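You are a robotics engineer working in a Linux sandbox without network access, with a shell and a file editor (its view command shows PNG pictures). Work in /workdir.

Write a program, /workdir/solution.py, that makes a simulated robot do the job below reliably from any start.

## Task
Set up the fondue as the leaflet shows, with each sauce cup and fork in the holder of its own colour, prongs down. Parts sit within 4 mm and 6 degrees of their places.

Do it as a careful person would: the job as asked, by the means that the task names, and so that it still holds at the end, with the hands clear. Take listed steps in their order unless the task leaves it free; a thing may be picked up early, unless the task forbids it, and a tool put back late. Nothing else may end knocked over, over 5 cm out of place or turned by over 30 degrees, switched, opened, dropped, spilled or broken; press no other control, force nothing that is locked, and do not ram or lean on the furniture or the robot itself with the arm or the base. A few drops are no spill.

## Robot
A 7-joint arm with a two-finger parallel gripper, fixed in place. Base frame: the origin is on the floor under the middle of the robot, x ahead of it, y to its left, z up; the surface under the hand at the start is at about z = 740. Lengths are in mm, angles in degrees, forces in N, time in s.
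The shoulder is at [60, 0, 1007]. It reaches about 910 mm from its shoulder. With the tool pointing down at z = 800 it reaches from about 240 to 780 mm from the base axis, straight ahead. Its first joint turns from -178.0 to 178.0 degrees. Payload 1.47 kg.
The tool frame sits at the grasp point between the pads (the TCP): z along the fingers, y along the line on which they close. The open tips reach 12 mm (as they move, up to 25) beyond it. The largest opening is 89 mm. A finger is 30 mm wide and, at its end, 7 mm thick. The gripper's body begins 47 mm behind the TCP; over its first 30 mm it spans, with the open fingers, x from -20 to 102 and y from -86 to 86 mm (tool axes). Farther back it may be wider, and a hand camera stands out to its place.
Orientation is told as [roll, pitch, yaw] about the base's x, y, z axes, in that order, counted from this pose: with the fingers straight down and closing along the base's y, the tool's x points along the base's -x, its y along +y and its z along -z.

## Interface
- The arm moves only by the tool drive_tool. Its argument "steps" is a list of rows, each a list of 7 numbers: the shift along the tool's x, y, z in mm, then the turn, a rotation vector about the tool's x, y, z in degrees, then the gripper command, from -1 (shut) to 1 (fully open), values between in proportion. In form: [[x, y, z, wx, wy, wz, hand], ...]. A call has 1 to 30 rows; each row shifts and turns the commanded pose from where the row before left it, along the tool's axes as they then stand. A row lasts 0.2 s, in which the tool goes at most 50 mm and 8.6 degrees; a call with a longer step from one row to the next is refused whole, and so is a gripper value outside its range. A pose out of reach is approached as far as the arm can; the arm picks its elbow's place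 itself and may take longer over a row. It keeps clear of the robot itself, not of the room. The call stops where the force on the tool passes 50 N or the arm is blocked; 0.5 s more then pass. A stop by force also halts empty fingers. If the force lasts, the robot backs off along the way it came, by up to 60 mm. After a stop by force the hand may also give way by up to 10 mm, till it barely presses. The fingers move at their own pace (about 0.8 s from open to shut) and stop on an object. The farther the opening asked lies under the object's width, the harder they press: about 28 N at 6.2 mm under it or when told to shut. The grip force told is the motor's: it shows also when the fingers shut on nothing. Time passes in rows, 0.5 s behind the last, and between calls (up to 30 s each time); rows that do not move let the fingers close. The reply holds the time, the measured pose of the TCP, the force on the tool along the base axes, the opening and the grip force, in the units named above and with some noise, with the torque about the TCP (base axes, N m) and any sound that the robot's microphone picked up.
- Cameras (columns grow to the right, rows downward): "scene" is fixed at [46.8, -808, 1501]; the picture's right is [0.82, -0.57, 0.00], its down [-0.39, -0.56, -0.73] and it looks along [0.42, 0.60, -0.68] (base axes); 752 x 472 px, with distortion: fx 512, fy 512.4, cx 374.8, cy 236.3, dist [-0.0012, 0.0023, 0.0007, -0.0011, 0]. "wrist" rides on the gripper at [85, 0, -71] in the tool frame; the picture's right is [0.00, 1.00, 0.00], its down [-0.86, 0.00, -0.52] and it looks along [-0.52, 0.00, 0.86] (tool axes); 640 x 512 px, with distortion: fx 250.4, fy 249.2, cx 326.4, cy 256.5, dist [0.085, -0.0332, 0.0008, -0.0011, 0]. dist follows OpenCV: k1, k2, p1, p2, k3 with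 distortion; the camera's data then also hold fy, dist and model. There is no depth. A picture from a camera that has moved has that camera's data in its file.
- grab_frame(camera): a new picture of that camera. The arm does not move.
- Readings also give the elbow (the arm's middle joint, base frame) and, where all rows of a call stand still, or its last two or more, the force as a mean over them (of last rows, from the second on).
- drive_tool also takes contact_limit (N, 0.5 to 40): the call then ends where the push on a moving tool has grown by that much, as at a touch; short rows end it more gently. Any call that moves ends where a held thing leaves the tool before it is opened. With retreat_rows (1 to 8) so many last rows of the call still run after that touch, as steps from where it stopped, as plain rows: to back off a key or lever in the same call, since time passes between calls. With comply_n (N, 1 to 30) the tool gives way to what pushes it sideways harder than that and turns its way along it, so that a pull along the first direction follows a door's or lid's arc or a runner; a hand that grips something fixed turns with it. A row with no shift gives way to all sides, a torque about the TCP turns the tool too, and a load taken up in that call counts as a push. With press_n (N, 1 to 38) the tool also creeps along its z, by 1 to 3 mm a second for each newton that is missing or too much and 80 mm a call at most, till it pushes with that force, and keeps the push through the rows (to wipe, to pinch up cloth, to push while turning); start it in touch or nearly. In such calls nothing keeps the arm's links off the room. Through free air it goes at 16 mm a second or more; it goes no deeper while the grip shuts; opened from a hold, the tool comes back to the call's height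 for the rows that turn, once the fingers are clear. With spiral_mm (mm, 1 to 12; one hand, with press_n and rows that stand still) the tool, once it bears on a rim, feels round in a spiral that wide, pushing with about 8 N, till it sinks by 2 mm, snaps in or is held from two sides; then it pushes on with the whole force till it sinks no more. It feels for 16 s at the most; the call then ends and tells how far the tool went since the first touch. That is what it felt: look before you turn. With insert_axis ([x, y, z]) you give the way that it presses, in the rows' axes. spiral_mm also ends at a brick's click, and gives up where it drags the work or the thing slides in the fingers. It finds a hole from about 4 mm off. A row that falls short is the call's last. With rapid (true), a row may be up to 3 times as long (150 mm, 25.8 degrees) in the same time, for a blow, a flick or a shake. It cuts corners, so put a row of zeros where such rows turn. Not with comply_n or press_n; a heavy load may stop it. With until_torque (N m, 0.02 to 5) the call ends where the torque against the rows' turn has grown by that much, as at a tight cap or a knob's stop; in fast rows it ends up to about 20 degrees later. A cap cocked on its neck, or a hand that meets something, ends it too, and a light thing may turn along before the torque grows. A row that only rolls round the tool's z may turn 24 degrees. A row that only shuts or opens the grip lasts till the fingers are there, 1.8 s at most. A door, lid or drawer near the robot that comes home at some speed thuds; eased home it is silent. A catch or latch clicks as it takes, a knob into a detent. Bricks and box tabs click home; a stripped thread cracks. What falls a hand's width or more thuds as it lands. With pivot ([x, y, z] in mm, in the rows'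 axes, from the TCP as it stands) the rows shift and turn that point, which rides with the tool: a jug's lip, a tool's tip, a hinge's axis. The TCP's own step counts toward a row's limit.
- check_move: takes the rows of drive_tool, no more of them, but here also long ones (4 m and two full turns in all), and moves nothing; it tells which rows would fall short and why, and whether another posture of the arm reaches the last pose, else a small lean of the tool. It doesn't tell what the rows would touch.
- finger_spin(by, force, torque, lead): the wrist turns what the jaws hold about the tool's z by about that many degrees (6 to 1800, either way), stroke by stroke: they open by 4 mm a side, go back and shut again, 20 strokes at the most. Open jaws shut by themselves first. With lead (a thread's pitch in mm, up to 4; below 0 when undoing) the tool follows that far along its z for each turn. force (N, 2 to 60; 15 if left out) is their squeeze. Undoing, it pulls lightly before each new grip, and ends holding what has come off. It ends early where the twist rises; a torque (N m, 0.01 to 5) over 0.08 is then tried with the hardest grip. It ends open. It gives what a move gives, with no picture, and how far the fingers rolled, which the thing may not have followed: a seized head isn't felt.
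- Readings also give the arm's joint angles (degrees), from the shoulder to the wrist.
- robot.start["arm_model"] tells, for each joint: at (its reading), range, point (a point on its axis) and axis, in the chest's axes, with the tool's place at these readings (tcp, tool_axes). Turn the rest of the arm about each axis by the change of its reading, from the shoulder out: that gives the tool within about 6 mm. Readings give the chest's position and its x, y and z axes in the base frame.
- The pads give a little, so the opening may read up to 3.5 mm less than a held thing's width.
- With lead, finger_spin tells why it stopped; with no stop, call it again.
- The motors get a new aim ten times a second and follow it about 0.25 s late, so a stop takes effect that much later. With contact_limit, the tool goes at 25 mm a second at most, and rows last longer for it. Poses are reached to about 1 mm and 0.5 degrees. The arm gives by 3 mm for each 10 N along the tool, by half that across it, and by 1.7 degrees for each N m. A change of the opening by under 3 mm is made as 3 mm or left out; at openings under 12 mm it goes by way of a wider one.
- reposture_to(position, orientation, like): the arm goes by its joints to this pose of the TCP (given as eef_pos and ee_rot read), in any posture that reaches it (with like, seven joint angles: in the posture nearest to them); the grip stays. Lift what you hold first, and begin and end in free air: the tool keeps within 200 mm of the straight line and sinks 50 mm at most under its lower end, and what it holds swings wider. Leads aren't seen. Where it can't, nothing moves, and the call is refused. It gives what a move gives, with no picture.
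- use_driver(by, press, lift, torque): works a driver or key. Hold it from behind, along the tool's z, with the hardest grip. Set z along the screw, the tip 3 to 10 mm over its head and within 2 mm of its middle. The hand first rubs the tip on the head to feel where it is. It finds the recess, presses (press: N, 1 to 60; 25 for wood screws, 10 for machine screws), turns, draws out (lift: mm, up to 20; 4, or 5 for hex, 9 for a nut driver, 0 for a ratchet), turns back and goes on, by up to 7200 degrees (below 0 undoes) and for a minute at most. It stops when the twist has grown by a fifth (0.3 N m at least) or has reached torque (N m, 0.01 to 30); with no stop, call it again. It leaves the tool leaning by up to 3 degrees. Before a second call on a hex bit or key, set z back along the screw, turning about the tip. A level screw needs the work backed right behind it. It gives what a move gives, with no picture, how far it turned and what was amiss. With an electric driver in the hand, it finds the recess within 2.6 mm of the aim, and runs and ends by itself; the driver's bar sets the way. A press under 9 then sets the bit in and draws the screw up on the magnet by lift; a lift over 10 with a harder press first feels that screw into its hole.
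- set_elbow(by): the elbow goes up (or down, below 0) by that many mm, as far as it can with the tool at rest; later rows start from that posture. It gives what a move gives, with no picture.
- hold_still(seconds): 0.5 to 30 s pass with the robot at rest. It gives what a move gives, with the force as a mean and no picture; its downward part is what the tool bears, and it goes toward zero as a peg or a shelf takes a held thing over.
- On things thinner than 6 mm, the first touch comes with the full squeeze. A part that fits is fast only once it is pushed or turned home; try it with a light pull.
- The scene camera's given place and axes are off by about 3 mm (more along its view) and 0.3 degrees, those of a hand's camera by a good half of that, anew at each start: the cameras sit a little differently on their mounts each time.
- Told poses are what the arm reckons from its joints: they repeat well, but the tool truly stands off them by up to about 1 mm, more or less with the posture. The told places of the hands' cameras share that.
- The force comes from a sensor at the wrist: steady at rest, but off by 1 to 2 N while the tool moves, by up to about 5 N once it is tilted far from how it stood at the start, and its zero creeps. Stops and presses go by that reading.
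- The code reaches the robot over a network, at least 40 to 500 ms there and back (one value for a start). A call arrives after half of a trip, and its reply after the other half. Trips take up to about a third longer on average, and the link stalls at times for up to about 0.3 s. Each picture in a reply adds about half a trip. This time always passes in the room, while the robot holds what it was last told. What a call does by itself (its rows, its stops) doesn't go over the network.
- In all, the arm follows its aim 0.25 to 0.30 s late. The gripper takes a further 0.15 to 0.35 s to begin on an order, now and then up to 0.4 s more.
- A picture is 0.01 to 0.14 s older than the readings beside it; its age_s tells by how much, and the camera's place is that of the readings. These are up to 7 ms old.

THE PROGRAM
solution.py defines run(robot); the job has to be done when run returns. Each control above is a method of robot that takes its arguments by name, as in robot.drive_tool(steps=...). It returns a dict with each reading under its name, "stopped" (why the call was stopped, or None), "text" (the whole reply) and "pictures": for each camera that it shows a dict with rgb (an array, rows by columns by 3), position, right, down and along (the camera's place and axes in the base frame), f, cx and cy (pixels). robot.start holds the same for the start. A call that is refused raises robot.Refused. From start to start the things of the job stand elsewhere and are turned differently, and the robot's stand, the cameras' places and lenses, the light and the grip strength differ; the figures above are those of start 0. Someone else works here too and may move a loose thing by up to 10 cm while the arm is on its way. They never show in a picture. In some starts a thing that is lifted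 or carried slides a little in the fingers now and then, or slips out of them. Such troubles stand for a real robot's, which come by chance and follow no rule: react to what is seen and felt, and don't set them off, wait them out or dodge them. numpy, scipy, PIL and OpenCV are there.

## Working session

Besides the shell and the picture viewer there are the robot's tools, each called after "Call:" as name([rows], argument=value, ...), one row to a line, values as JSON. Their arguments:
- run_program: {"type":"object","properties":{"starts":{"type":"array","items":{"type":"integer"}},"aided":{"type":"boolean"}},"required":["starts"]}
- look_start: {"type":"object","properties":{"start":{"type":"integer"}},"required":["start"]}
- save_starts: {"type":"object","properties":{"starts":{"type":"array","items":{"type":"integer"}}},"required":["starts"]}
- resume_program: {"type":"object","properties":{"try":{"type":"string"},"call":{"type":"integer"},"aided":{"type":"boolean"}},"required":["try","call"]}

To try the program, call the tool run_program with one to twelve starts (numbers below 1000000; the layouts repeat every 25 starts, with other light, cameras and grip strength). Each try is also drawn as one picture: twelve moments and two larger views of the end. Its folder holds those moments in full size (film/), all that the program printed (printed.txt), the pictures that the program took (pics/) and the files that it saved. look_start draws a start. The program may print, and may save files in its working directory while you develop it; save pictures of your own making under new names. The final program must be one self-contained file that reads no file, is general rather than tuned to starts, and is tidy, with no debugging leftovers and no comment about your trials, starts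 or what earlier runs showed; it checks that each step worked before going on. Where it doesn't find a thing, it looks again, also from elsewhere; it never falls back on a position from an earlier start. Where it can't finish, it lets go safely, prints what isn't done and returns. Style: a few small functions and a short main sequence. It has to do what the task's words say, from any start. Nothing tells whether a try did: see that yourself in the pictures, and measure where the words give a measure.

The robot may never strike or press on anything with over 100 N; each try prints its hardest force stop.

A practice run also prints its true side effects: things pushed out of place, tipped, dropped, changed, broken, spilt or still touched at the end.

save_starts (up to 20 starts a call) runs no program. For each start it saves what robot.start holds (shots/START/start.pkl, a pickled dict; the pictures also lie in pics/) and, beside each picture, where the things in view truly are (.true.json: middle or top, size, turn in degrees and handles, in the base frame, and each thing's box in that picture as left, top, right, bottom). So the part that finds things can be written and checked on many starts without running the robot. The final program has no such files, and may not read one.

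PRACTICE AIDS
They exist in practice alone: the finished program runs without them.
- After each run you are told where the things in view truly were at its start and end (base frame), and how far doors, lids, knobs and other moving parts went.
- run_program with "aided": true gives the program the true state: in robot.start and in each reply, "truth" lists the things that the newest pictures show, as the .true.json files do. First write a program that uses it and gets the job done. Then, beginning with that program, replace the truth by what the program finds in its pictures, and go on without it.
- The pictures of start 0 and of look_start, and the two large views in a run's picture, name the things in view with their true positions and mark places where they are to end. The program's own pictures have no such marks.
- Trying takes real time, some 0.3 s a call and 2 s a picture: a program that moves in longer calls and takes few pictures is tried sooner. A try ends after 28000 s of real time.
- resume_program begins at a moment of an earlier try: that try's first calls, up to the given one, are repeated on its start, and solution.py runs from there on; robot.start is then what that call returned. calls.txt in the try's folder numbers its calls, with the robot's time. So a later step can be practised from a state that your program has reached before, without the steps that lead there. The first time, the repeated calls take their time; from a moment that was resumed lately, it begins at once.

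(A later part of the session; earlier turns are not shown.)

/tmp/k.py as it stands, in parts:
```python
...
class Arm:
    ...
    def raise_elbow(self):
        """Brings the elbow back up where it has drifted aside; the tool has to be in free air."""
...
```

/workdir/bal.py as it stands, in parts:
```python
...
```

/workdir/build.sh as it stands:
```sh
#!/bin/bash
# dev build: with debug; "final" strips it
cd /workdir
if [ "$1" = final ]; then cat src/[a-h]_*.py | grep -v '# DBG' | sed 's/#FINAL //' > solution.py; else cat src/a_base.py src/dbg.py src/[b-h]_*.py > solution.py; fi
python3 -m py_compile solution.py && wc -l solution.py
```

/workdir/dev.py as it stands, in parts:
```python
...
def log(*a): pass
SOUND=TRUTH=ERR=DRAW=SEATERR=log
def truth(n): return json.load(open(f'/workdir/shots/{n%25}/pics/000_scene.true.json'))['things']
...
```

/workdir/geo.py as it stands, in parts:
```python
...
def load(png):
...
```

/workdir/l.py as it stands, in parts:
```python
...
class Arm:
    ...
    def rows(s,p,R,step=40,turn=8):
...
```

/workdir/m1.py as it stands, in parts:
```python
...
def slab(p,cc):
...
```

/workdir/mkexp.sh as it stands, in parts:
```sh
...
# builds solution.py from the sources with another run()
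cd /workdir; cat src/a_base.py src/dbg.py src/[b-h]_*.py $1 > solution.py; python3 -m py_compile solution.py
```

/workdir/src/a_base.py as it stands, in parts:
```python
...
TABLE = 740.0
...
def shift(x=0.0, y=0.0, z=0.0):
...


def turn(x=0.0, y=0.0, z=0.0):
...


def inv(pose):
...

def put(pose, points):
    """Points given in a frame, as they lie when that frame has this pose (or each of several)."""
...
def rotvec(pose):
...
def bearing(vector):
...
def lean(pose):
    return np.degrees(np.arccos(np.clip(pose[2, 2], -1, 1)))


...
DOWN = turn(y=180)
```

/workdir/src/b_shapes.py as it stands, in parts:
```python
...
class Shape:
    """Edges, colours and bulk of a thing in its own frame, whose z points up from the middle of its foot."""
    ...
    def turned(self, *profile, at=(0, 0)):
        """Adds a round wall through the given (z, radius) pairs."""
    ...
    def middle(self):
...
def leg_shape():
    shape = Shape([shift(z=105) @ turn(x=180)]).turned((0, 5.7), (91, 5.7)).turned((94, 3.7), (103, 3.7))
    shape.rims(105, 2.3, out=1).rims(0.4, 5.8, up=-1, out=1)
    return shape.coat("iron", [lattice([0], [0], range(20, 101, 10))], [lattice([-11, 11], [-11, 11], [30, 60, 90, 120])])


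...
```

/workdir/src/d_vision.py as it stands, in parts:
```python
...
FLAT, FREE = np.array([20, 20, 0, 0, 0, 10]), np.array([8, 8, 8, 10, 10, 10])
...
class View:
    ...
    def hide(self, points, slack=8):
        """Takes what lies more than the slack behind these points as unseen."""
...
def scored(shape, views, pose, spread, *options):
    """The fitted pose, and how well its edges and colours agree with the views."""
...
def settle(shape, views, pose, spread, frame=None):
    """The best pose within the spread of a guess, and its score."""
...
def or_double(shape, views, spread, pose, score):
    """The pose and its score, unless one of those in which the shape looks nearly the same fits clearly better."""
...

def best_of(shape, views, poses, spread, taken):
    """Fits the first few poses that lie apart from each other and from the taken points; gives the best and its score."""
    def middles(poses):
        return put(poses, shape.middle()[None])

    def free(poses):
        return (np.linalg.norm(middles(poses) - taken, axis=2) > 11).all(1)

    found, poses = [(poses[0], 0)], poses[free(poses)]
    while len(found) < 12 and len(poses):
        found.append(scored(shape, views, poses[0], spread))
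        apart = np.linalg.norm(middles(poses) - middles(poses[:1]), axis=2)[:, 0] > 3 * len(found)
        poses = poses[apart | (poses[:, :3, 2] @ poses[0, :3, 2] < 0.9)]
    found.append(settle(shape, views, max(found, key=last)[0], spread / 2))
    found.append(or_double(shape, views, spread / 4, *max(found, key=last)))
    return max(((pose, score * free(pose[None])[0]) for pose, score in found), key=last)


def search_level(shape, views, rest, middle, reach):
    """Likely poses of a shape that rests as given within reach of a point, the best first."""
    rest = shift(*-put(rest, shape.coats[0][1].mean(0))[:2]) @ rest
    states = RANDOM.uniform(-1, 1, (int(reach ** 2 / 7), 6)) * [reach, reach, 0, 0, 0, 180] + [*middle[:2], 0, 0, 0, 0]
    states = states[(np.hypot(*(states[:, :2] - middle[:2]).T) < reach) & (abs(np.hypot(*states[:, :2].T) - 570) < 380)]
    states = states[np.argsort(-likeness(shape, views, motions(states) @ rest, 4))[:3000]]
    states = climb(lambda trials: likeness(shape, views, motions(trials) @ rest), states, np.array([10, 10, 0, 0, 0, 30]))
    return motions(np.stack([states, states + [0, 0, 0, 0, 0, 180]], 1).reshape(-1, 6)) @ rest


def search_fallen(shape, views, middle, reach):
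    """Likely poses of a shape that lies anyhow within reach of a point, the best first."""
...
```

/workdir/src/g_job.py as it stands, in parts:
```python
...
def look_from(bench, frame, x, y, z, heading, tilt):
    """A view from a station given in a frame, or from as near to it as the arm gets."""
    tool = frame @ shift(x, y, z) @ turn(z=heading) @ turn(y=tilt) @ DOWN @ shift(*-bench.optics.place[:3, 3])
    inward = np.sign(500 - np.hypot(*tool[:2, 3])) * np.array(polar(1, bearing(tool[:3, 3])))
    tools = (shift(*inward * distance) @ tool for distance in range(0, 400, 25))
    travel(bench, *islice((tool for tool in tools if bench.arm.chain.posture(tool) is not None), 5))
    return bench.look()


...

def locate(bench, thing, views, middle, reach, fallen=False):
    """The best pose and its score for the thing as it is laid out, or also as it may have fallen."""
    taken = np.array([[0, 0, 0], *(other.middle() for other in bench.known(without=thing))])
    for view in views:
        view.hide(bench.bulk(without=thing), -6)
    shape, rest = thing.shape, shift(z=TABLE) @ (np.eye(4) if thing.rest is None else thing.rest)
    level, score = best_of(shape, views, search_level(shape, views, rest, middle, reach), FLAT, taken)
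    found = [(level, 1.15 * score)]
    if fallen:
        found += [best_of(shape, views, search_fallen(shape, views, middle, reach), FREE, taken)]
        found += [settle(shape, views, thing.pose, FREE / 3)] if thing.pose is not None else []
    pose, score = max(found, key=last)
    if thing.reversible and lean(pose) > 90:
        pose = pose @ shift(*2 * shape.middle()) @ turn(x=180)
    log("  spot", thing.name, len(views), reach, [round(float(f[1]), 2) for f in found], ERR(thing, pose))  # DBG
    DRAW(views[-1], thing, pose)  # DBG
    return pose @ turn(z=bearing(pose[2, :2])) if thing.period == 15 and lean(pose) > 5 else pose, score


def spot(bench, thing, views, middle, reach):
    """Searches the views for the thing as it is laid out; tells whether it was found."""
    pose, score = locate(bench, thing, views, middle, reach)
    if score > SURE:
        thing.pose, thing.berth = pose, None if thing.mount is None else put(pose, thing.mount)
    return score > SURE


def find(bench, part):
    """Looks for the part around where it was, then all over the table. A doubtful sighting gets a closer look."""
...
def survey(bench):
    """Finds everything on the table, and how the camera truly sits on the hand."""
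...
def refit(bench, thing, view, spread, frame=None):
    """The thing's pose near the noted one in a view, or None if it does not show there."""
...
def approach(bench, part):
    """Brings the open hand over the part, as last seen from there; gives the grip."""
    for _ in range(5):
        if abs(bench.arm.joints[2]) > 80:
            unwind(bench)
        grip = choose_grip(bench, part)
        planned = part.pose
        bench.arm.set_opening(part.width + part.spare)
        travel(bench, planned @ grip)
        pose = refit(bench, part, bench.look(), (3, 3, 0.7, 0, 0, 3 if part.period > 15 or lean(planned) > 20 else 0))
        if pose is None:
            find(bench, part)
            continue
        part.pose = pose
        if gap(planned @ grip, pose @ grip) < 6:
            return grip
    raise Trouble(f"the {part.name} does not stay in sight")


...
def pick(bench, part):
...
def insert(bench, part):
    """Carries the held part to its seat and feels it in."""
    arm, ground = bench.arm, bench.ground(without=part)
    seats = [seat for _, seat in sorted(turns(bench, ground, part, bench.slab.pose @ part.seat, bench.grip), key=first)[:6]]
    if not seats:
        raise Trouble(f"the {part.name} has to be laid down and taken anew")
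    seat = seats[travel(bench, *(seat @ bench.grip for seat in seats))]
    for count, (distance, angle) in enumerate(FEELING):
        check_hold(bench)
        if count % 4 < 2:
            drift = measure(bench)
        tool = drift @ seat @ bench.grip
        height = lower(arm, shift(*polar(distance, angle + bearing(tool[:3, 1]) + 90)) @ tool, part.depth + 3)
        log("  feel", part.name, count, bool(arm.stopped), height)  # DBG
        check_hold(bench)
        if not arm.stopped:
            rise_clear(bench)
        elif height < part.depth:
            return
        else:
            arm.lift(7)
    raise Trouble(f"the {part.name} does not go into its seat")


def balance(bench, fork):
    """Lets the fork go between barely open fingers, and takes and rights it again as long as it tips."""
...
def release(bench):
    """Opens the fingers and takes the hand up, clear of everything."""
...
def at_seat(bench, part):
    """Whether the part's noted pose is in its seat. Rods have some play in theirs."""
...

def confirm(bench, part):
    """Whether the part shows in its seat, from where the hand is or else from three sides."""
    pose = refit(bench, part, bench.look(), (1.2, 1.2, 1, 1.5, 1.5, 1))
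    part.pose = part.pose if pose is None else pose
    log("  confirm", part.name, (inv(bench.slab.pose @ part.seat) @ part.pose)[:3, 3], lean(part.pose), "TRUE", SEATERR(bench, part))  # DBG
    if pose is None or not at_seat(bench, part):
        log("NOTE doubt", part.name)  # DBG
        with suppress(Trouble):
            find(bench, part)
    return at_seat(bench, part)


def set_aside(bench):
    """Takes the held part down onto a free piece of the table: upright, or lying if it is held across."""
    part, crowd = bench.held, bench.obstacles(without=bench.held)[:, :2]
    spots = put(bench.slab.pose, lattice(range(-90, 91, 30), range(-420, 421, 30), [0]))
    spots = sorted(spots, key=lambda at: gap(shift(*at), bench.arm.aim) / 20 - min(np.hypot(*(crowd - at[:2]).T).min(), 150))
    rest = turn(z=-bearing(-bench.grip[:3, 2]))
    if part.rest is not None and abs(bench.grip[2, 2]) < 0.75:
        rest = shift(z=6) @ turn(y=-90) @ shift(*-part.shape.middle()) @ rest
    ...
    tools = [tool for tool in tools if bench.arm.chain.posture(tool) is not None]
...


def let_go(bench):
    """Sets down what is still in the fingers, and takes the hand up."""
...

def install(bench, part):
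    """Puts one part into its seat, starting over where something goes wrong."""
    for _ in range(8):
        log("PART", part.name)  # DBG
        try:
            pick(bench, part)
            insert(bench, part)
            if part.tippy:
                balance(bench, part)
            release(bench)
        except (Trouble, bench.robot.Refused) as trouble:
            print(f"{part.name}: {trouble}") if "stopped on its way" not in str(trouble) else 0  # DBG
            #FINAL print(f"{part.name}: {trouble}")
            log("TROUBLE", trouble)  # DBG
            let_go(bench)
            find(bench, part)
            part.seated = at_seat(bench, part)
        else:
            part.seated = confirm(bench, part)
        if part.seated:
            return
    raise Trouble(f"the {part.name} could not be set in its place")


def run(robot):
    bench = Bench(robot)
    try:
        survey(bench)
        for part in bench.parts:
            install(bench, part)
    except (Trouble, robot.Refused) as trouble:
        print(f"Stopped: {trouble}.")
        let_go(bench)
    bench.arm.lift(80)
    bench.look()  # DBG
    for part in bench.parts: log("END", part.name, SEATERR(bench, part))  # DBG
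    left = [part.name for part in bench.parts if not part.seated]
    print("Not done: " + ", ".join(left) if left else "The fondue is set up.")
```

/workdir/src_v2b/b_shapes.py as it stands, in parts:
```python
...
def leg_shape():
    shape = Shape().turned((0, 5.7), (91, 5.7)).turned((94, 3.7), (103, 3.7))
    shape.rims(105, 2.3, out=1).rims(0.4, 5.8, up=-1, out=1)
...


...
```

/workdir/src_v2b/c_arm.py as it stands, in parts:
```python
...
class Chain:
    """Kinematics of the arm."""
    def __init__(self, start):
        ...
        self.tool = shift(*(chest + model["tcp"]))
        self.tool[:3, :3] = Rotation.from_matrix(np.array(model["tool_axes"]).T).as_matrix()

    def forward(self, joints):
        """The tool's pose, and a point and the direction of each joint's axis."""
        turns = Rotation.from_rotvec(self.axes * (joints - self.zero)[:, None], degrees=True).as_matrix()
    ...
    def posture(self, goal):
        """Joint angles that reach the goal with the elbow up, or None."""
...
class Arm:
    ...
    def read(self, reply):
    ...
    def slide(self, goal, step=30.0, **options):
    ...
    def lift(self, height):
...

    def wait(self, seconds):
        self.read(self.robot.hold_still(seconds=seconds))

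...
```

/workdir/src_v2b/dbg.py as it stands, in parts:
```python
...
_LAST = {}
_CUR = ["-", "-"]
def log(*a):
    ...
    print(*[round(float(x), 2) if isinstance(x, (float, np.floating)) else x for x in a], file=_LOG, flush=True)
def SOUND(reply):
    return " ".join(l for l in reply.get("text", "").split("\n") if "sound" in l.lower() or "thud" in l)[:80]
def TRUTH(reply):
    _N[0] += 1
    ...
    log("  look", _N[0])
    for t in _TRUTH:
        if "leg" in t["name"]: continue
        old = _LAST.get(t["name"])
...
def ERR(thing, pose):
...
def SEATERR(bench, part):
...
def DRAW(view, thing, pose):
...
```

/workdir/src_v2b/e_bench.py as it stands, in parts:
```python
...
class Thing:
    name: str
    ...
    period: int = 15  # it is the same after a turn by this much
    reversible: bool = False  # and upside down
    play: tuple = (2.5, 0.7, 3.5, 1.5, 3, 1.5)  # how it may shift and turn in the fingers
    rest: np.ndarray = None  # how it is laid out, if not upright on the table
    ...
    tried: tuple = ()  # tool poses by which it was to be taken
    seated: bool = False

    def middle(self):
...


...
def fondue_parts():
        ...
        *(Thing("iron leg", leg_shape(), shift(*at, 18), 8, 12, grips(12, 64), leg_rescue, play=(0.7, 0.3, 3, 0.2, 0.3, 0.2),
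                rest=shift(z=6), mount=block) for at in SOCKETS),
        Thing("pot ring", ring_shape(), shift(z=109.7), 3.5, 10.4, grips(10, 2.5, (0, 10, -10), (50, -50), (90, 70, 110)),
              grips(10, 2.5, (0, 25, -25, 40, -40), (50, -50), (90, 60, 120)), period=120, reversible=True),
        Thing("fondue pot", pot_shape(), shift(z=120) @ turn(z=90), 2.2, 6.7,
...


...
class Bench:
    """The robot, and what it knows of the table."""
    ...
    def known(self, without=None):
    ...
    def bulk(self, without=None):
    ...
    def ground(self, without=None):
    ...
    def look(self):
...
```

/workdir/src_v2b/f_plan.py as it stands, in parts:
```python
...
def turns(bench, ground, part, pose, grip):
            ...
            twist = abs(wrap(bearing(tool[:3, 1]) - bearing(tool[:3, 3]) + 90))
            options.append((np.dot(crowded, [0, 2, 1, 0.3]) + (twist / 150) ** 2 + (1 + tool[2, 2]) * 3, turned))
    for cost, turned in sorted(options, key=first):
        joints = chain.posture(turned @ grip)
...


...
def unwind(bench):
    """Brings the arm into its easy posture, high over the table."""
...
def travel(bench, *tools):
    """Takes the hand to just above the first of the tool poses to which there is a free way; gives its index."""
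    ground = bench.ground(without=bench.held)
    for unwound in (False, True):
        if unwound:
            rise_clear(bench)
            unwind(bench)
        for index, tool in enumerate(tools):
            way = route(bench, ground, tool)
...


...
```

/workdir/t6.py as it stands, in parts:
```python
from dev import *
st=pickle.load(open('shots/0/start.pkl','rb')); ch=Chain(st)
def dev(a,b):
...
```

```bash
cd /workdir && python3 - <<'E'
p='src/b_shapes.py'; s=open(p).read()
s=s.replace("Shape([shift(z=105) @ turn(x=180)]).turned((0, 5.7)","Shape().turned((0, 5.7)")
open(p,'w').write(s)

p='src/e_bench.py'; s=open(p).read()
s=s.replace("    reversible: bool = False  # and upside down\n","    most_lean: float = 180  # it is not found leaning by more\n")
s=s.replace("period=120, reversible=True","period=120, most_lean=95")
s=s.replace("rest=shift(z=6), mount=block)","rest=shift(z=6), mount=block, most_lean=140)")
open(p,'w').write(s)

p='src/d_vision.py'; s=open(p).read()
a=s.index('def best_of('); b=s.index('def search_level(')
s=s[:a]+'''def best_of(shape, views, poses, spread, possible):
    """Fits the first few possible poses that lie apart from each other; gives the best and its score."""
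    found, poses = [(poses[0], 0)], poses[possible(poses)]
    while len(found) < 12 and len(poses):
        found.append(scored(shape, views, poses[0], spread))
        apart = np.linalg.norm((poses - poses[0]) @ [*shape.middle(), 1], axis=1) > 3 * len(found)
        poses = poses[apart | (poses[:, :3, 2] @ poses[0, :3, 2] < 0.9)]
    found.append(settle(shape, views, max(found, key=last)[0], spread / 2))
    found.append(or_double(shape, views, spread / 4, *max(found, key=last)))
    return max(((pose, score * possible(pose[None])[0]) for pose, score in found), key=last)


'''+s[b:]
open(p,'w').write(s)

p='src/g_job.py'; s=open(p).read()
a=s.index('def locate('); b=s.index('def spot(')
s=s[:a]+'''def locate(bench, thing, views, middle, reach, fallen=False):
    """The best pose and its score for the thing as it is laid out, or also as it may have fallen."""
    shape, rest = thing.shape, shift(z=TABLE) @ (np.eye(4) if thing.rest is None else thing.rest)
    taken = np.array([[0, 0, 0], *(other.middle() for other in bench.known(without=thing))])

    def possible(poses):
        apart = np.linalg.norm(put(poses, shape.middle()[None]) - taken, axis=2).min(1)
        return (apart > 11) & (lean(poses) <= thing.most_lean)

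    for view in views:
        view.hide(bench.bulk(without=thing), -6)
    found = [(1.15, *best_of(shape, views, search_level(shape, views, rest, middle, reach), FLAT, possible))]
    if fallen:
        found += [(1, *best_of(shape, views, search_fallen(shape, views, middle, reach), FREE, possible))]
        found += [(1.15, *settle(shape, views, thing.pose, FREE / 3))] if thing.pose is not None else []
    pose, score = max(((pose, favour * score) for favour, pose, score in found), key=last)
    log("  spot", thing.name, len(views), reach, [round(float(f[0] * f[2]), 2) for f in found], ERR(thing, pose))  # DBG
    DRAW(views[-1], thing, pose)  # DBG
    return pose @ turn(z=bearing(pose[2, :2])) if thing.period == 15 and lean(pose) > 5 else pose, score


'''+s[b:]
s=s.replace('''    travel(bench, *islice((tool for tool in tools if bench.arm.chain.posture(tool) is not None), 5))
''','''    with suppress(Trouble):
        travel(bench, *islice((tool for tool in tools if bench.arm.chain.posture(tool) is not None), 5))
''')
s=s.replace("        elif height < part.depth:\n","        elif height < part.depth + 0.4 * count:\n")
a=s.index('def confirm('); b=s.index('def set_aside(')
s=s[:a]+'''def confirm(bench, part):
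    """Whether the part shows in its seat from where the hand is."""
    pose = refit(bench, part, bench.look(), (1.2, 1.2, 1, 1.5, 1.5, 1))
    part.pose = part.pose if pose is None else pose
    log("  confirm", part.name, (inv(bench.slab.pose @ part.seat) @ part.pose)[:3, 3], lean(part.pose), "TRUE", SEATERR(bench, part))  # DBG
    log("NOTE doubt", part.name) if pose is None or not at_seat(bench, part) else 0  # DBG
    return pose is not None and at_seat(bench, part)


'''+s[b:]
a=s.index('def install('); b=s.index('def run(')
s=s[:a]+'''def install(bench, part):
    """Puts one part into its seat, starting over where something goes wrong; tells whether it is there."""
    for attempt in range(10):
        log("PART", part.name)  # DBG
        try:
            if attempt:
                let_go(bench)
                find(bench, part)
                if at_seat(bench, part):
                    return True
            pick(bench, part)
            insert(bench, part)
            if part.tippy:
                balance(bench, part)
            release(bench)
            if confirm(bench, part):
                return True
        except (Trouble, bench.robot.Refused) as trouble:
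            print(f"{part.name}: {trouble}") if "stopped on its way" not in str(trouble) else 0  # DBG
            #FINAL print(f"{part.name}: {trouble}")
            log("TROUBLE", trouble)  # DBG
    return False


'''+'''def run(robot):
    bench = Bench(robot)
    left = list(bench.parts)
    try:
        survey(bench)
        while left and install(bench, left[0]):
            left.pop(0)
    except (Trouble, robot.Refused) as trouble:
        print(f"Stopped: {trouble}")
    let_go(bench)
    bench.arm.lift(80)
    FINISH(bench)  # DBG
    print("Not done: " + ", ".join(part.name for part in left) if left else "The fondue is set up.")
'''
open(p,'w').write(s)
p='src/e_bench.py'; s=open(p).read()
s=s.replace("    seated: bool = False\n","")
open(p,'w').write(s)
p='src/a_base.py'; s=open(p).read()
s=s.replace("np.clip(pose[2, 2], -1, 1)","np.clip(pose[..., 2, 2], -1, 1)")
open(p,'w').write(s)
p='src/dbg.py'; s=open(p).read()
s=s.replace('''    for t in _TRUTH:
        if "leg" in''','''    if _CUR[0].endswith(("fork", "guard")): log("  stand", reply["time_s"], *[(t["name"][:3], *t["centre"][:2], t["tilt"]) for t in _TRUTH if t["name"] in ("fondue pot", "splash guard") or "fork" in t["name"] and t["centre"][2] > 850])
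    for t in _TRUTH:
        if "leg" in''')
s+='''def FINISH(bench):
    if not _TRUTH: return
    unwind(bench)
    look_from(bench, bench.slab.pose, -40, 0, 440, 180, 18)
    for part in bench.parts: log("END", part.name, SEATERR(bench, part))
    for _ in range(LINGER):
        bench.arm.wait(30); bench.look()
LINGER = 10
'''
open(p,'w').write(s)
E
sed -i 's/^SOUND=TRUTH/FINISH=SOUND=TRUTH/' dev.py
cat > exp_elbow.py <<'E'


def run(robot):
    b = Bench(robot); a = b.arm
    def el(by):
        t = robot.hold_still(seconds=0.5); j = a.joints; p = a.pose
        r = robot.set_elbow(by=by); a.read(r)
        print(by, j.round(), '->', a.joints.round(), 'dt', round(r['time_s'] - t['time_s'], 1), (a.pose - p)[:3, 3], rotvec(a.pose @ inv(p)), np.array(t['elbow']).round(), np.array(r['elbow']).round(), r['stopped'])
        return r
    print(el(100)['text'][:300]); el(300)
    a.slide(turn(z=40) @ shift(550, 0, 1100) @ turn(z=90) @ turn(y=60) @ DOWN) or print('short'); el(300); el(300)
    a.slide(turn(z=0) @ shift(450, 0, 1100) @ turn(z=110) @ turn(y=75) @ DOWN) or print('short'); el(300)
    a.slide(turn(z=-40) @ shift(550, 0, 1100) @ turn(z=120) @ turn(y=0) @ DOWN) or print('short'); el(300)
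    a.slide(turn(z=-10) @ shift(500, 0, 1100) @ turn(z=250) @ turn(y=0) @ DOWN) or print('short'); el(300)
    a.slide(turn(z=-10) @ shift(500, 0, 1100) @ turn(z=270) @ turn(y=80) @ DOWN) or print('short'); el(300); el(-100); el(100)
E
./mkexp.sh exp_elbow.py
```

```text
(no output)
```

Call:
run_program(starts=[0], aided=true)

```text
start 0: the program ran to its end; ended at 31 s after 25 calls; force stops 0; side effects: none; picture: runs/038_start0/film.png
truly, at the start (base frame, mm): soapstone fondue slab middle [506.0, -44.0, 784.0], turned -91.0 degrees; burner cup middle [651.0, 153.0, 749.0], turned 85.0 degrees; fuel tin middle [689.0, 240.0, 756.0], turned -118.0 degrees; burner crown middle [604.0, 240.0, 748.0], turned 52.0 degrees; iron leg middle [671.0, -278.0, 798.0], turned -91.0 degrees; iron leg middle [671.0, -328.0, 798.0], turned -91.0 degrees; iron leg middle [670.0, -378.0, 798.0], turned -91.0 degrees; pot ring middle [315.0, 415.0, 748.0], turned 12.0 degrees; fondue pot middle [414.0, 222.0, 777.0], turned 9.0 degrees; splash guard middle [633.0, 452.0, 756.0], turned -34.0 degrees; green sauce cup middle [366.0, -238.0, 758.0], turned -87.0 degrees; red sauce cup middle [336.0, -362.0, 758.0], turned 55.0 degrees; blue sauce cup middle [487.0, -566.0, 758.0], turned 166.0 degrees; yellow sauce cup middle [382.0, -539.0, 758.0], turned 25.0 degrees; blue fondue fork middle [447.0, -367.0, 762.0], turned 1.0 degrees; yellow fondue fork middle [489.0, -366.0, 762.0], turned 1.0 degrees
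truly, at the end (base frame, mm): soapstone fondue slab middle [506.0, -44.0, 784.0], turned -91.0 degrees; burner cup middle [651.0, 153.0, 749.0], turned 85.0 degrees; fuel tin middle [689.0, 240.0, 756.0], turned -118.0 degrees; burner crown middle [604.0, 240.0, 748.0], turned 52.0 degrees; iron leg middle [671.0, -278.0, 798.0], turned -91.0 degrees; iron leg middle [671.0, -328.0, 798.0], turned -91.0 degrees; iron leg middle [670.0, -378.0, 798.0], turned -91.0 degrees; pot ring middle [315.0, 415.0, 748.0], turned 12.0 degrees; fondue pot middle [414.0, 222.0, 777.0], turned 9.0 degrees; splash guard middle [633.0, 452.0, 756.0], turned -34.0 degrees; green sauce cup middle [366.0, -238.0, 758.0], turned -87.0 degrees; red sauce cup middle [336.0, -362.0, 758.0], turned 55.0 degrees; blue sauce cup middle [487.0, -566.0, 758.0], turned 166.0 degrees; yellow sauce cup middle [382.0, -539.0, 758.0], turned 25.0 degrees; blue fondue fork middle [447.0, -367.0, 762.0], turned 1.0 degrees; yellow fondue fork middle [489.0, -366.0, 762.0], turned 1.0 degrees
100 [  74.  -50.  -45.  125.  -33.   94. -142.] -> [  36.  -32.  -25.  127.  -13.   83. -163.] dt 1.5 [ 0.   0.2 -0.3] [-0.   0.1 -0. ] [  41. -202. 1225.] [ -20.  -87. 1280.] None
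time_s: 2.7
eef_pos: [391.0, 20.6, 1065.4]
ee_rot: [0.0, 0.2, 0.1]
ft_force: [-0.1, -0.1, 0.3]
torque: [0.01, 0.01, -0.01]
opening: 88.8
gripper_force: 0.0
joint angles: [36.5, -32.2, -24.6, 127.2, -12.9, 83.0, -163.1]
elbow: [-20.1, -87.1, 1280.1]
out of reach, approached as far as the arm can: row
300 [  36.  -32.  -25.  127.  -13.   83. -163.] -> [  26.  -30.  -17.  128.   -8.   82. -168.] dt 1.2 [-0.2  0.   0.3] [ 0.  -0.1  0. ] [ -20.  -87. 1280.] [ -27.  -59. 1285.] None
short
300 [ 176.  -60.  -70.   88.  -74.  151. -175.] -> [ 175.  -60.  -70.   88.  -74.  151. -175.] dt 1.1 [ 0.  -0.2  0.2] [ 0.1 -0.1 -0. ] [ 308.   29. 1168.] [ 308.   29. 1168.] None
300 [ 175.  -60.  -70.   88.  -74.  151. -175.] -> [ 175.  -60.  -70.   88.  -74.  151. -175.] dt 1.1 [0. 0. 0.] [0. 0. 0.] [ 308.   29. 1168.] [ 308.   29. 1168.] None
short
300 [ 175.  -64.  -66.   90.  -77.  156. -175.] -> [ 175.  -64.  -66.   90.  -77.  156. -175.] dt 1.0 [ 0.   0.1 -0.1] [-0.  -0.  -0.1] [ 318.   27. 1153.] [ 318.   27. 1153.] None
short
300 [ 157.  -72.  -53.  105.  -74.  156. -176.] -> [ 157.  -72.  -53.  104.  -74.  156. -176.] dt 1.0 [0.  0.1 0. ] [-0.1  0.   0. ] [ 323.  -67. 1128.] [ 323.  -67. 1128.] None
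short
300 [ 157.  -72.  -53.  104.  -74.  156. -176.] -> [ 157.  -72.  -53.  104.  -74.  156. -176.] dt 1.1 [0. 0. 0.] [0. 0. 0.] [ 323.  -67. 1128.] [ 323.  -67. 1128.] None
short
300 [ 157.  -72.  -53.  104.  -74.  156. -176.] -> [ 157.  -72.  -53.  104.  -74.  156. -176.] dt 1.1 [0. 0. 0.] [0. 0. 0.] [ 323.  -67. 1128.] [ 323.  -67. 1128.] None
-100 [ 157.  -72.  -53.  104.  -74.  156. -176.] -> [ 157.  -72.  -53.  104.  -74.  156. -176.] dt 1.0 [0. 0. 0.] [0. 0. 0.] [ 323.  -67. 1128.] [ 323.  -67. 1128.] None
100 [ 157.  -72.  -53.  104.  -74.  156. -176.] -> [ 157.  -72.  -53.  104.  -74.  156. -176.] dt 1.0 [0. 0. 0.] [0. 0. 0.] [ 323.  -67. 1128.] [ 323.  -67. 1128.] None
```

```bash
cd /workdir && export OMP_NUM_THREADS=1 && python3 - <<'E'
from dev import *
c=Chain(pickle.load(open('shots/0/start.pkl','rb')))
for j4 in (120,135,145,150,155,165):
    t,p,a=c.forward(np.array([0,0,0,j4,0,60,0.])); print(j4,np.linalg.norm(p[5]-p[1]).round(), put(inv(t),p[5]), p[1], p[0])
print(c.low,c.high)
E
python3 - <<'E'
p='/workdir/src/c_arm.py'; s=open(p).read()
s=s.replace('''    def wait(self, seconds):''','''    def raise_elbow(self):
        """Brings the elbow back up if it has drifted to the side."""
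        if abs(self.joints[2]) > 30:
            with suppress(self.robot.Refused):
                self.read(self.robot.set_elbow(by=300))
            log("  elbow", self.joints.round())  # DBG

    def wait(self, seconds):''')
open(p,'w').write(s)
p='/workdir/src/f_plan.py'; s=open(p).read()
s=s.replace('''    ground = bench.ground(without=bench.held)
    for unwound in (False, True):
        if unwound:
''','''    ground = bench.ground(without=bench.held)
    bench.arm.raise_elbow()
    twisted = bench.held is None and abs(bench.arm.joints[2]) > 80
    for unwound in (False, True)[twisted:]:
        if unwound:
''').replace("twisted = bench.held is None and abs(bench.arm.joints[2]) > 80","twisted = int(bench.held is None and abs(bench.arm.joints[2]) > 80)")
open(p,'w').write(s)
p='/workdir/src/g_job.py'; s=open(p).read()
s=s.replace('''        if abs(bench.arm.joints[2]) > 80:
            unwind(bench)
''','')
open(p,'w').write(s)
E
```

```text
120 431.0 [ -76.07    0.03 -246.78] [  59.9    0.2 1007.1] [  59.9    0.2 1007.1]
135 365.0 [ -76.07    0.03 -246.78] [  59.9    0.2 1007.1] [  59.9    0.2 1007.1]
145 318.0 [ -76.07    0.03 -246.78] [  59.9    0.2 1007.1] [  59.9    0.2 1007.1]
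150 293.0 [ -76.07    0.03 -246.78] [  59.9    0.2 1007.1] [  59.9    0.2 1007.1]
155 268.0 [ -76.07    0.03 -246.78] [  59.9    0.2 1007.1] [  59.9    0.2 1007.1]
165 217.0 [ -76.07    0.03 -246.78] [  59.9    0.2 1007.1] [  59.9    0.2 1007.1]
[-167. -108. -167.   30. -167.  -87. -160.] [167. 110. 167. 175. 167. 170. 160.]
```

```bash
cd /workdir && python3 - <<'E'
p='/workdir/src/f_plan.py'; s=open(p).read()
s=s.replace('''            options.append((np.dot(crowded, [0, 2, 1, 0.3]) + (twist / 150) ** 2 + (1 + tool[2, 2]) * 3, turned))
''','''            folded = max(0, 300 - np.linalg.norm(put(tool, chain.wrist) - chain.points[0])) / 80
            options.append((np.dot(crowded, [0, 2, 1, 0.3]) + (twist / 150) ** 2 + (1 + tool[2, 2]) * 3 + folded, turned))
''')
open(p,'w').write(s)
p='/workdir/src/c_arm.py'; s=open(p).read()
s=s.replace('''.T).as_matrix()

    def forward''','''.T).as_matrix()
        self.wrist = put(inv(self.tool), self.points[5])

    def forward''')
open(p,'w').write(s)
E
./build.sh; cat > stand.py <<'E'
import sys,glob,re,ast
for d in sorted(glob.glob(f'runs/{sys.argv[1]}_*')):
    out=d+': '; t0=None; lastt=-99; rows=[]
    for l in open(d+'/log.txt'):
        if l.startswith('  stand'):
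            w=l.split(None,2); 
            if len(w)<3: continue
            T=ast.literal_eval('['+w[2].replace(') (','),(')+']'); p=[x for x in T if x[0]=='fon']
            if p and (not rows or rows[-1][1]!=p[0][1:3]): rows.append((float(w[1]),p[0][1:3]))
            lastt=float(w[1]); lastT=T
    print(out,' '.join(f'{t:.0f}:({p[0]-rows[0][1][0]:.0f},{p[1]-rows[0][1][1]:.0f})' for t,p in rows),f'end {lastt:.0f}',[(x[0],x[3]) for x in lastT[2:]] if rows else '')
E
```

```text
1302 solution.py
```

Call:
run_program(starts=[224,232,246,248], aided=true)

```text
start 224: the program crashed; ended at 434 s after 205 calls; force stops 0; side effects: none; picture: runs/039_start224/film.png
truly, at the start (base frame, mm): soapstone fondue slab middle [459.0, -75.0, 784.0], turned -90.0 degrees; burner cup middle [673.0, 112.0, 749.0], turned -110.0 degrees; fuel tin middle [650.0, 251.0, 756.0], turned -138.0 degrees; burner crown middle [567.0, 119.0, 748.0], turned -97.0 degrees; iron leg middle [660.0, -231.0, 798.0], turned -79.0 degrees; iron leg middle [670.0, -280.0, 798.0], turned -79.0 degrees; iron leg middle [679.0, -329.0, 798.0], turned -79.0 degrees; pot ring middle [375.0, 391.0, 748.0], turned -105.0 degrees; fondue pot middle [409.0, 230.0, 777.0], turned -1.0 degrees; splash guard middle [671.0, 417.0, 756.0], turned -153.0 degrees; green sauce cup middle [335.0, -281.0, 758.0], turned 118.0 degrees; red sauce cup middle [342.0, -430.0, 758.0], turned -26.0 degrees; blue sauce cup middle [546.0, -581.0, 758.0], turned 63.0 degrees; yellow sauce cup middle [355.0, -556.0, 758.0], turned -88.0 degrees; blue fondue fork middle [441.0, -363.0, 762.0], turned 2.0 degrees; yellow fondue fork middle [483.0, -362.0, 762.0], turned 2.0 degrees
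truly, at the end (base frame, mm): soapstone fondue slab middle [459.0, -75.0, 784.0], turned -90.0 degrees; burner cup middle [458.0, -75.0, 767.0], turned -112.0 degrees; fuel tin middle [458.0, -76.0, 778.0], turned 179.0 degrees; burner crown middle [458.0, -76.0, 789.0], turned -117.0 degrees; iron leg middle [426.0, -19.0, 810.0], turned -12.0 degrees; iron leg middle [524.0, -76.0, 810.0], turned -34.0 degrees; pot ring middle [454.0, -85.0, 857.0], turned 150.0 degrees; fondue pot middle [459.0, -76.0, 896.0], turned -90.0 degrees; splash guard middle [671.0, 417.0, 756.0], turned -153.0 degrees; green sauce cup middle [538.0, -154.0, 776.0], turned -180.0 degrees; red sauce cup middle [380.0, 2.0, 776.0], turned 26.0 degrees; blue sauce cup middle [537.0, 3.0, 776.0], turned 97.0 degrees; yellow sauce cup middle [380.0, -154.0, 776.0], turned -41.0 degrees; blue fondue fork middle [441.0, -363.0, 762.0], turned 2.0 degrees
Traceback (most recent call last):
  File "solution.py", line 1295, in run
    while left and install(bench, left[0]):
                   ~~~~~~~^^^^^^^^^^^^^^^^
  File "solution.py", line 1276, in install
    pick(bench, part)
    ~~~~^^^^^^^^^^^^^
  File "solution.py", line 1138, in pick
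    grip = approach(bench, part)
  File "solution.py", line 1119, in approach
    pose = refit(bench, part, bench.look(), (3, 3, 0.7, 0, 0, 3 if part.period > 15 or lean(planned) > 20 else 0))
                              ~~~~~~~~~~^^
  File "solution.py", line 808, in look
    TRUTH(reply)  # DBG
    ~~~~~^^^^^^^
  File "solution.py", line 96, in TRUTH
    if _CUR[0].endswith(("fork", "guard")): log("  stand", reply["time_s"], *[(t["name"][:3], *t["centre"][:2], t["tilt"]) for t in _TRUTH if t["name"] in ("fondue pot", "splash guard") or "fork" in t["name"] and t["centre"][2] > 850])
                                                           ~~~~~^^^^^^^^^^
KeyError: 'time_s'

start 232: the program crashed; ended at 423 s after 199 calls; force stops 0; side effects: none; picture: runs/039_start232/film.png
truly, at the start (base frame, mm): soapstone fondue slab middle [484.0, -137.0, 784.0], turned -95.0 degrees; burner cup middle [569.0, 196.0, 749.0], turned 97.0 degrees; fuel tin middle [561.0, 68.0, 756.0], turned -24.0 degrees; burner crown middle [677.0, 231.0, 748.0], turned 75.0 degrees; iron leg middle [677.0, -350.0, 798.0], turned -99.0 degrees; iron leg middle [669.0, -399.0, 798.0], turned -99.0 degrees; iron leg middle [661.0, -449.0, 798.0], turned -99.0 degrees; pot ring middle [380.0, 348.0, 748.0], turned 127.0 degrees; fondue pot middle [395.0, 119.0, 777.0], turned -9.0 degrees; splash guard middle [682.0, 364.0, 756.0], turned -103.0 degrees; green sauce cup middle [366.0, -345.0, 758.0], turned -74.0 degrees; red sauce cup middle [356.0, -425.0, 758.0], turned -92.0 degrees; blue sauce cup middle [351.0, -514.0, 758.0], turned -179.0 degrees; yellow sauce cup middle [374.0, -655.0, 758.0], turned 88.0 degrees; blue fondue fork middle [434.0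, -465.0, 762.0], turned 0.0 degrees; yellow fondue fork middle [476.0, -465.0, 762.0], turned 0.0 degrees
truly, at the end (base frame, mm): soapstone fondue slab middle [484.0, -137.0, 784.0], turned -95.0 degrees; burner cup middle [484.0, -136.0, 767.0], turned 65.0 degrees; burner crown middle [485.0, -137.0, 789.0], turned 55.0 degrees; iron leg middle [548.0, -142.0, 810.0], turned -41.0 degrees; iron leg middle [456.0, -78.0, 810.0], turned -29.0 degrees; iron leg middle [447.0, -190.0, 810.0], turned -89.0 degrees; pot ring middle [479.0, -145.0, 858.0], turned 145.0 degrees; fondue pot middle [484.0, -136.0, 897.0], turned -95.0 degrees; splash guard middle [682.0, 364.0, 756.0], turned -103.0 degrees; red sauce cup middle [412.0, -52.0, 776.0], turned 29.0 degrees; blue sauce cup middle [570.0, -65.0, 776.0], turned -141.0 degrees; yellow sauce cup middle [399.0, -208.0, 776.0], turned 120.0 degrees; leaflet middle [818.0, -62.0, 873.0], turned -93.0 degrees
Traceback (most recent call last):
  File "solution.py", line 1295, in run
    while left and install(bench, left[0]):
                   ~~~~~~~^^^^^^^^^^^^^^^^
  File "solution.py", line 1276, in install
    pick(bench, part)
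    ~~~~^^^^^^^^^^^^^
  File "solution.py", line 1138, in pick
    grip = approach(bench, part)
  File "solution.py", line 1119, in approach
    pose = refit(bench, part, bench.look(), (3, 3, 0.7, 0, 0, 3 if part.period > 15 or lean(planned) > 20 else 0))
                              ~~~~~~~~~~^^
  File "solution.py", line 808, in look
    TRUTH(reply)  # DBG
    ~~~~~^^^^^^^
  File "solution.py", line 96, in TRUTH
    if _CUR[0].endswith(("fork", "guard")): log("  stand", reply["time_s"], *[(t["name"][:3], *t["centre"][:2], t["tilt"]) for t in _TRUTH if t["name"] in ("fondue pot", "splash guard") or "fork" in t["name"] and t["centre"][2] > 850])
                                                           ~~~~~^^^^^^^^^^
KeyError: 'time_s'

start 246: the program crashed; ended at 427 s after 198 calls; force stops 0; side effects: none; picture: runs/039_start246/film.png
truly, at the start (base frame, mm): soapstone fondue slab middle [481.0, -140.0, 784.0], turned -89.0 degrees; burner cup middle [625.0, 73.0, 749.0], turned -72.0 degrees; fuel tin middle [574.0, 222.0, 756.0], turned -165.0 degrees; burner crown middle [534.0, 106.0, 748.0], turned -48.0 degrees; iron leg middle [634.0, -338.0, 798.0], turned -74.0 degrees; iron leg middle [648.0, -386.0, 798.0], turned -74.0 degrees; iron leg middle [661.0, -434.0, 798.0], turned -74.0 degrees; pot ring middle [398.0, 257.0, 748.0], turned 179.0 degrees; fondue pot middle [392.0, 111.0, 777.0], turned -1.0 degrees; splash guard middle [747.0, 293.0, 756.0], turned 66.0 degrees; green sauce cup middle [360.0, -345.0, 758.0], turned -85.0 degrees; red sauce cup middle [335.0, -429.0, 758.0], turned 142.0 degrees; blue sauce cup middle [355.0, -518.0, 758.0], turned -80.0 degrees; yellow sauce cup middle [341.0, -668.0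, 758.0], turned -50.0 degrees; blue fondue fork middle [426.0, -471.0, 762.0], turned -1.0 degrees; yellow fondue fork middle [468.0, -471.0, 762.0], turned -1.0 degrees
truly, at the end (base frame, mm): soapstone fondue slab middle [481.0, -140.0, 784.0], turned -89.0 degrees; fondue pot middle [480.0, -140.0, 896.0], turned -89.0 degrees; splash guard middle [747.0, 293.0, 756.0], turned 66.0 degrees; red sauce cup middle [400.0, -63.0, 776.0], turned -90.0 degrees; blue sauce cup middle [557.0, -59.0, 776.0], turned -55.0 degrees; yellow sauce cup middle [404.0, -220.0, 776.0], turned -10.0 degrees; blue fondue fork middle [426.0, -471.0, 762.0], turned -1.0 degrees; yellow fondue fork middle [468.0, -471.0, 762.0], turned -1.0 degrees; red fondue fork middle [510.0, -472.0, 762.0], turned -1.0 degrees; green fondue fork middle [554.0, -473.0, 762.0], turned 179.0 degrees; leaflet middle [813.0, -144.0, 873.0], turned -89.0 degrees
Traceback (most recent call last):
  File "solution.py", line 1295, in run
    while left and install(bench, left[0]):
                   ~~~~~~~^^^^^^^^^^^^^^^^
  File "solution.py", line 1276, in install
    pick(bench, part)
    ~~~~^^^^^^^^^^^^^
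  File "solution.py", line 1138, in pick
    grip = approach(bench, part)
  File "solution.py", line 1119, in approach
    pose = refit(bench, part, bench.look(), (3, 3, 0.7, 0, 0, 3 if part.period > 15 or lean(planned) > 20 else 0))
                              ~~~~~~~~~~^^
  File "solution.py", line 808, in look
    TRUTH(reply)  # DBG
    ~~~~~^^^^^^^
  File "solution.py", line 96, in TRUTH
    if _CUR[0].endswith(("fork", "guard")): log("  stand", reply["time_s"], *[(t["name"][:3], *t["centre"][:2], t["tilt"]) for t in _TRUTH if t["name"] in ("fondue pot", "splash guard") or "fork" in t["name"] and t["centre"][2] > 850])
                                                           ~~~~~^^^^^^^^^^
KeyError: 'time_s'

start 248: the program crashed; ended at 439 s after 209 calls; force stops 0; side effects: none; picture: runs/039_start248/film.png
truly, at the start (base frame, mm): soapstone fondue slab middle [439.0, -84.0, 784.0], turned -89.0 degrees; burner cup middle [715.0, 191.0, 749.0], turned 87.0 degrees; fuel tin middle [614.0, 149.0, 756.0], turned -26.0 degrees; burner crown middle [647.0, 46.0, 748.0], turned -121.0 degrees; iron leg middle [642.0, -293.0, 798.0], turned -82.0 degrees; iron leg middle [649.0, -343.0, 798.0], turned -82.0 degrees; iron leg middle [656.0, -392.0, 798.0], turned -82.0 degrees; pot ring middle [406.0, 411.0, 748.0], turned -85.0 degrees; fondue pot middle [415.0, 182.0, 777.0], turned 88.0 degrees; splash guard middle [700.0, 331.0, 756.0], turned -43.0 degrees; green sauce cup middle [386.0, -282.0, 758.0], turned -84.0 degrees; red sauce cup middle [386.0, -461.0, 758.0], turned 92.0 degrees; blue sauce cup middle [308.0, -458.0, 758.0], turned 102.0 degrees; yellow sauce cup middle [574.0, -609.0, 758.0], turned -4.0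 degrees; blue fondue fork middle [457.0, -375.0, 762.0], turned 0.0 degrees; yellow fondue fork middle [499.0, -375.0, 762.0], turned 0.0 degrees
truly, at the end (base frame, mm): soapstone fondue slab middle [439.0, -84.0, 784.0], turned -89.0 degrees; burner cup middle [439.0, -84.0, 767.0], turned 114.0 degrees; fuel tin middle [439.0, -84.0, 778.0], turned -47.0 degrees; burner crown middle [439.0, -84.0, 789.0], turned -142.0 degrees; iron leg middle [408.0, -141.0, 810.0], turned -64.0 degrees; iron leg middle [405.0, -29.0, 810.0], turned -9.0 degrees; pot ring middle [449.0, -84.0, 857.0], turned -89.0 degrees; fondue pot middle [439.0, -84.0, 896.0], turned -89.0 degrees; splash guard middle [700.0, 331.0, 756.0], turned -43.0 degrees; green sauce cup middle [519.0, -162.0, 776.0], turned 17.0 degrees; red sauce cup middle [359.0, -7.0, 776.0], turned 123.0 degrees; yellow sauce cup middle [361.0, -164.0, 776.0], turned 24.0 degrees; blue fondue fork middle [457.0, -375.0, 762.0], turned 0.0 degrees; yellow fondue fork middle [499.0, -375.0, 762.0], turned 0.0 degrees; red fondue fork middle [541.0, -375.0, 762.0], turned 0.0 degrees; green fondue fork middle [585.0, -375.0, 762.0], turned -180.0 degrees
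Traceback (most recent call last):
  File "solution.py", line 1295, in run
    while left and install(bench, left[0]):
                   ~~~~~~~^^^^^^^^^^^^^^^^
  File "solution.py", line 1276, in install
    pick(bench, part)
    ~~~~^^^^^^^^^^^^^
  File "solution.py", line 1138, in pick
    grip = approach(bench, part)
  File "solution.py", line 1119, in approach
    pose = refit(bench, part, bench.look(), (3, 3, 0.7, 0, 0, 3 if part.period > 15 or lean(planned) > 20 else 0))
                              ~~~~~~~~~~^^
  File "solution.py", line 808, in look
    TRUTH(reply)  # DBG
    ~~~~~^^^^^^^
  File "solution.py", line 96, in TRUTH
    if _CUR[0].endswith(("fork", "guard")): log("  stand", reply["time_s"], *[(t["name"][:3], *t["centre"][:2], t["tilt"]) for t in _TRUTH if t["name"] in ("fondue pot", "splash guard") or "fork" in t["name"] and t["centre"][2] > 850])
                                                           ~~~~~^^^^^^^^^^
KeyError: 'time_s'
```

```bash
cd /workdir; python3 summ.py 039 | cut -c1-150 | head -70; python3 bal.py 039 | cut -c1-330; python3 stand.py 039; grep -c "  elbow" runs/039*/log.txt
```

```text
== runs/039_start224
1  | NOTE unwind [-44.4 -13.4 14.3 123.5 3.5 69.5 148.2]
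93 burner cup |  read 95.1 [594.9 65.8 811.2] [-0.1, 0.0, 0.1] 7.2 [-12. 26. 20. 112. -13. 44. 12.] stopped in row 8: the held thing left the tool; th
95 burner cup | TROUBLE the arm was stopped on its way
118 burner cup |  spot burner cup 3 170 [0.6, 0.54, -0.03] err [-0.6 0.9 -0.2] tilt 0.0/0
== runs/039_start232
1  | NOTE unwind [-54. -27.8 -1.2 124.4 -0.6 83.3 124.9]
112 fuel tin |  refit fuel tin -0.01 moved [-3.8 -0.2 0.1] [0. 0. 0.] err [-59.1 -2.2 0.3] tilt 0.0/0
135 fuel tin |  spot fuel tin 3 170 [0.77, 0.66, -0.0] err [ 0.6 -0.3 0.2] tilt 0.0/0
== runs/039_start246
1  | NOTE unwind [-70.6 2.3 26. 99.5 -1. 78.4 135.5]
146 burner crown |  refit burner crown -0.01 moved [-1.4 -1.6 0.3] [ 0. 0. -0.] err [-24.2 53.5 0.8] tilt 0.0/0
165 burner crown |  spot burner crown 3 170 [0.67, 0.58, -0.0] err [-0.7 0.6 0.5] tilt 0.0/0
== runs/039_start248
1  | NOTE unwind [ 64.1 -32.6 -37.1 127.8 -19.3 79.8 -144.8]
90 burner cup |  read 98.8 [439.6 -82.8 808.9] [0.0, 0.0, 0.1] 0.0 [-22. -4. 15. 159. 38. 6. -46.] stopped in row 25: the held thing left the tool; th
92 burner cup | TROUBLE the arm was stopped on its way
115 burner cup |  spot burner cup 3 170 [0.19, 0.38, -0.07] err [ 0.3 -0.7 0.4] tilt 5.5/6
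414 iron leg |  feel iron leg 1 True -1.36
419 iron leg |  refit iron leg 0.11 moved [ 0.1 1. -0. ] [1.5 0.6 0.3] err [ 3.3 -0.1 -0.1] tilt 1.5/0
508 fondue pot |  refit fondue pot 0.26 moved [-2.6 0.3 -1.9] [0.2 1.8 0.9] err [-0.5 0.3 0.2] tilt 1.9/2
runs/039_start224
runs/039_start232
runs/039_start246
runs/039_start248
runs/039_start224:   end -99 
runs/039_start232:   end -99 
runs/039_start246:   end -99 
runs/039_start248:   end -99 
runs/039_start224/log.txt:8
runs/039_start232/log.txt:8
runs/039_start246/log.txt:6
runs/039_start248/log.txt:5
```

```bash
cd /workdir && python3 - <<'E'
p='src/dbg.py'; s=open(p).read()
s=s.replace('log("  stand", reply["time_s"],','log("  stand", _LAST["time"],').replace('def SOUND(reply):\n','def SOUND(reply):\n    _LAST["time"] = reply["time_s"]\n')
open(p,'w').write(s)
E
./build.sh
```

```text
1303 solution.py
```

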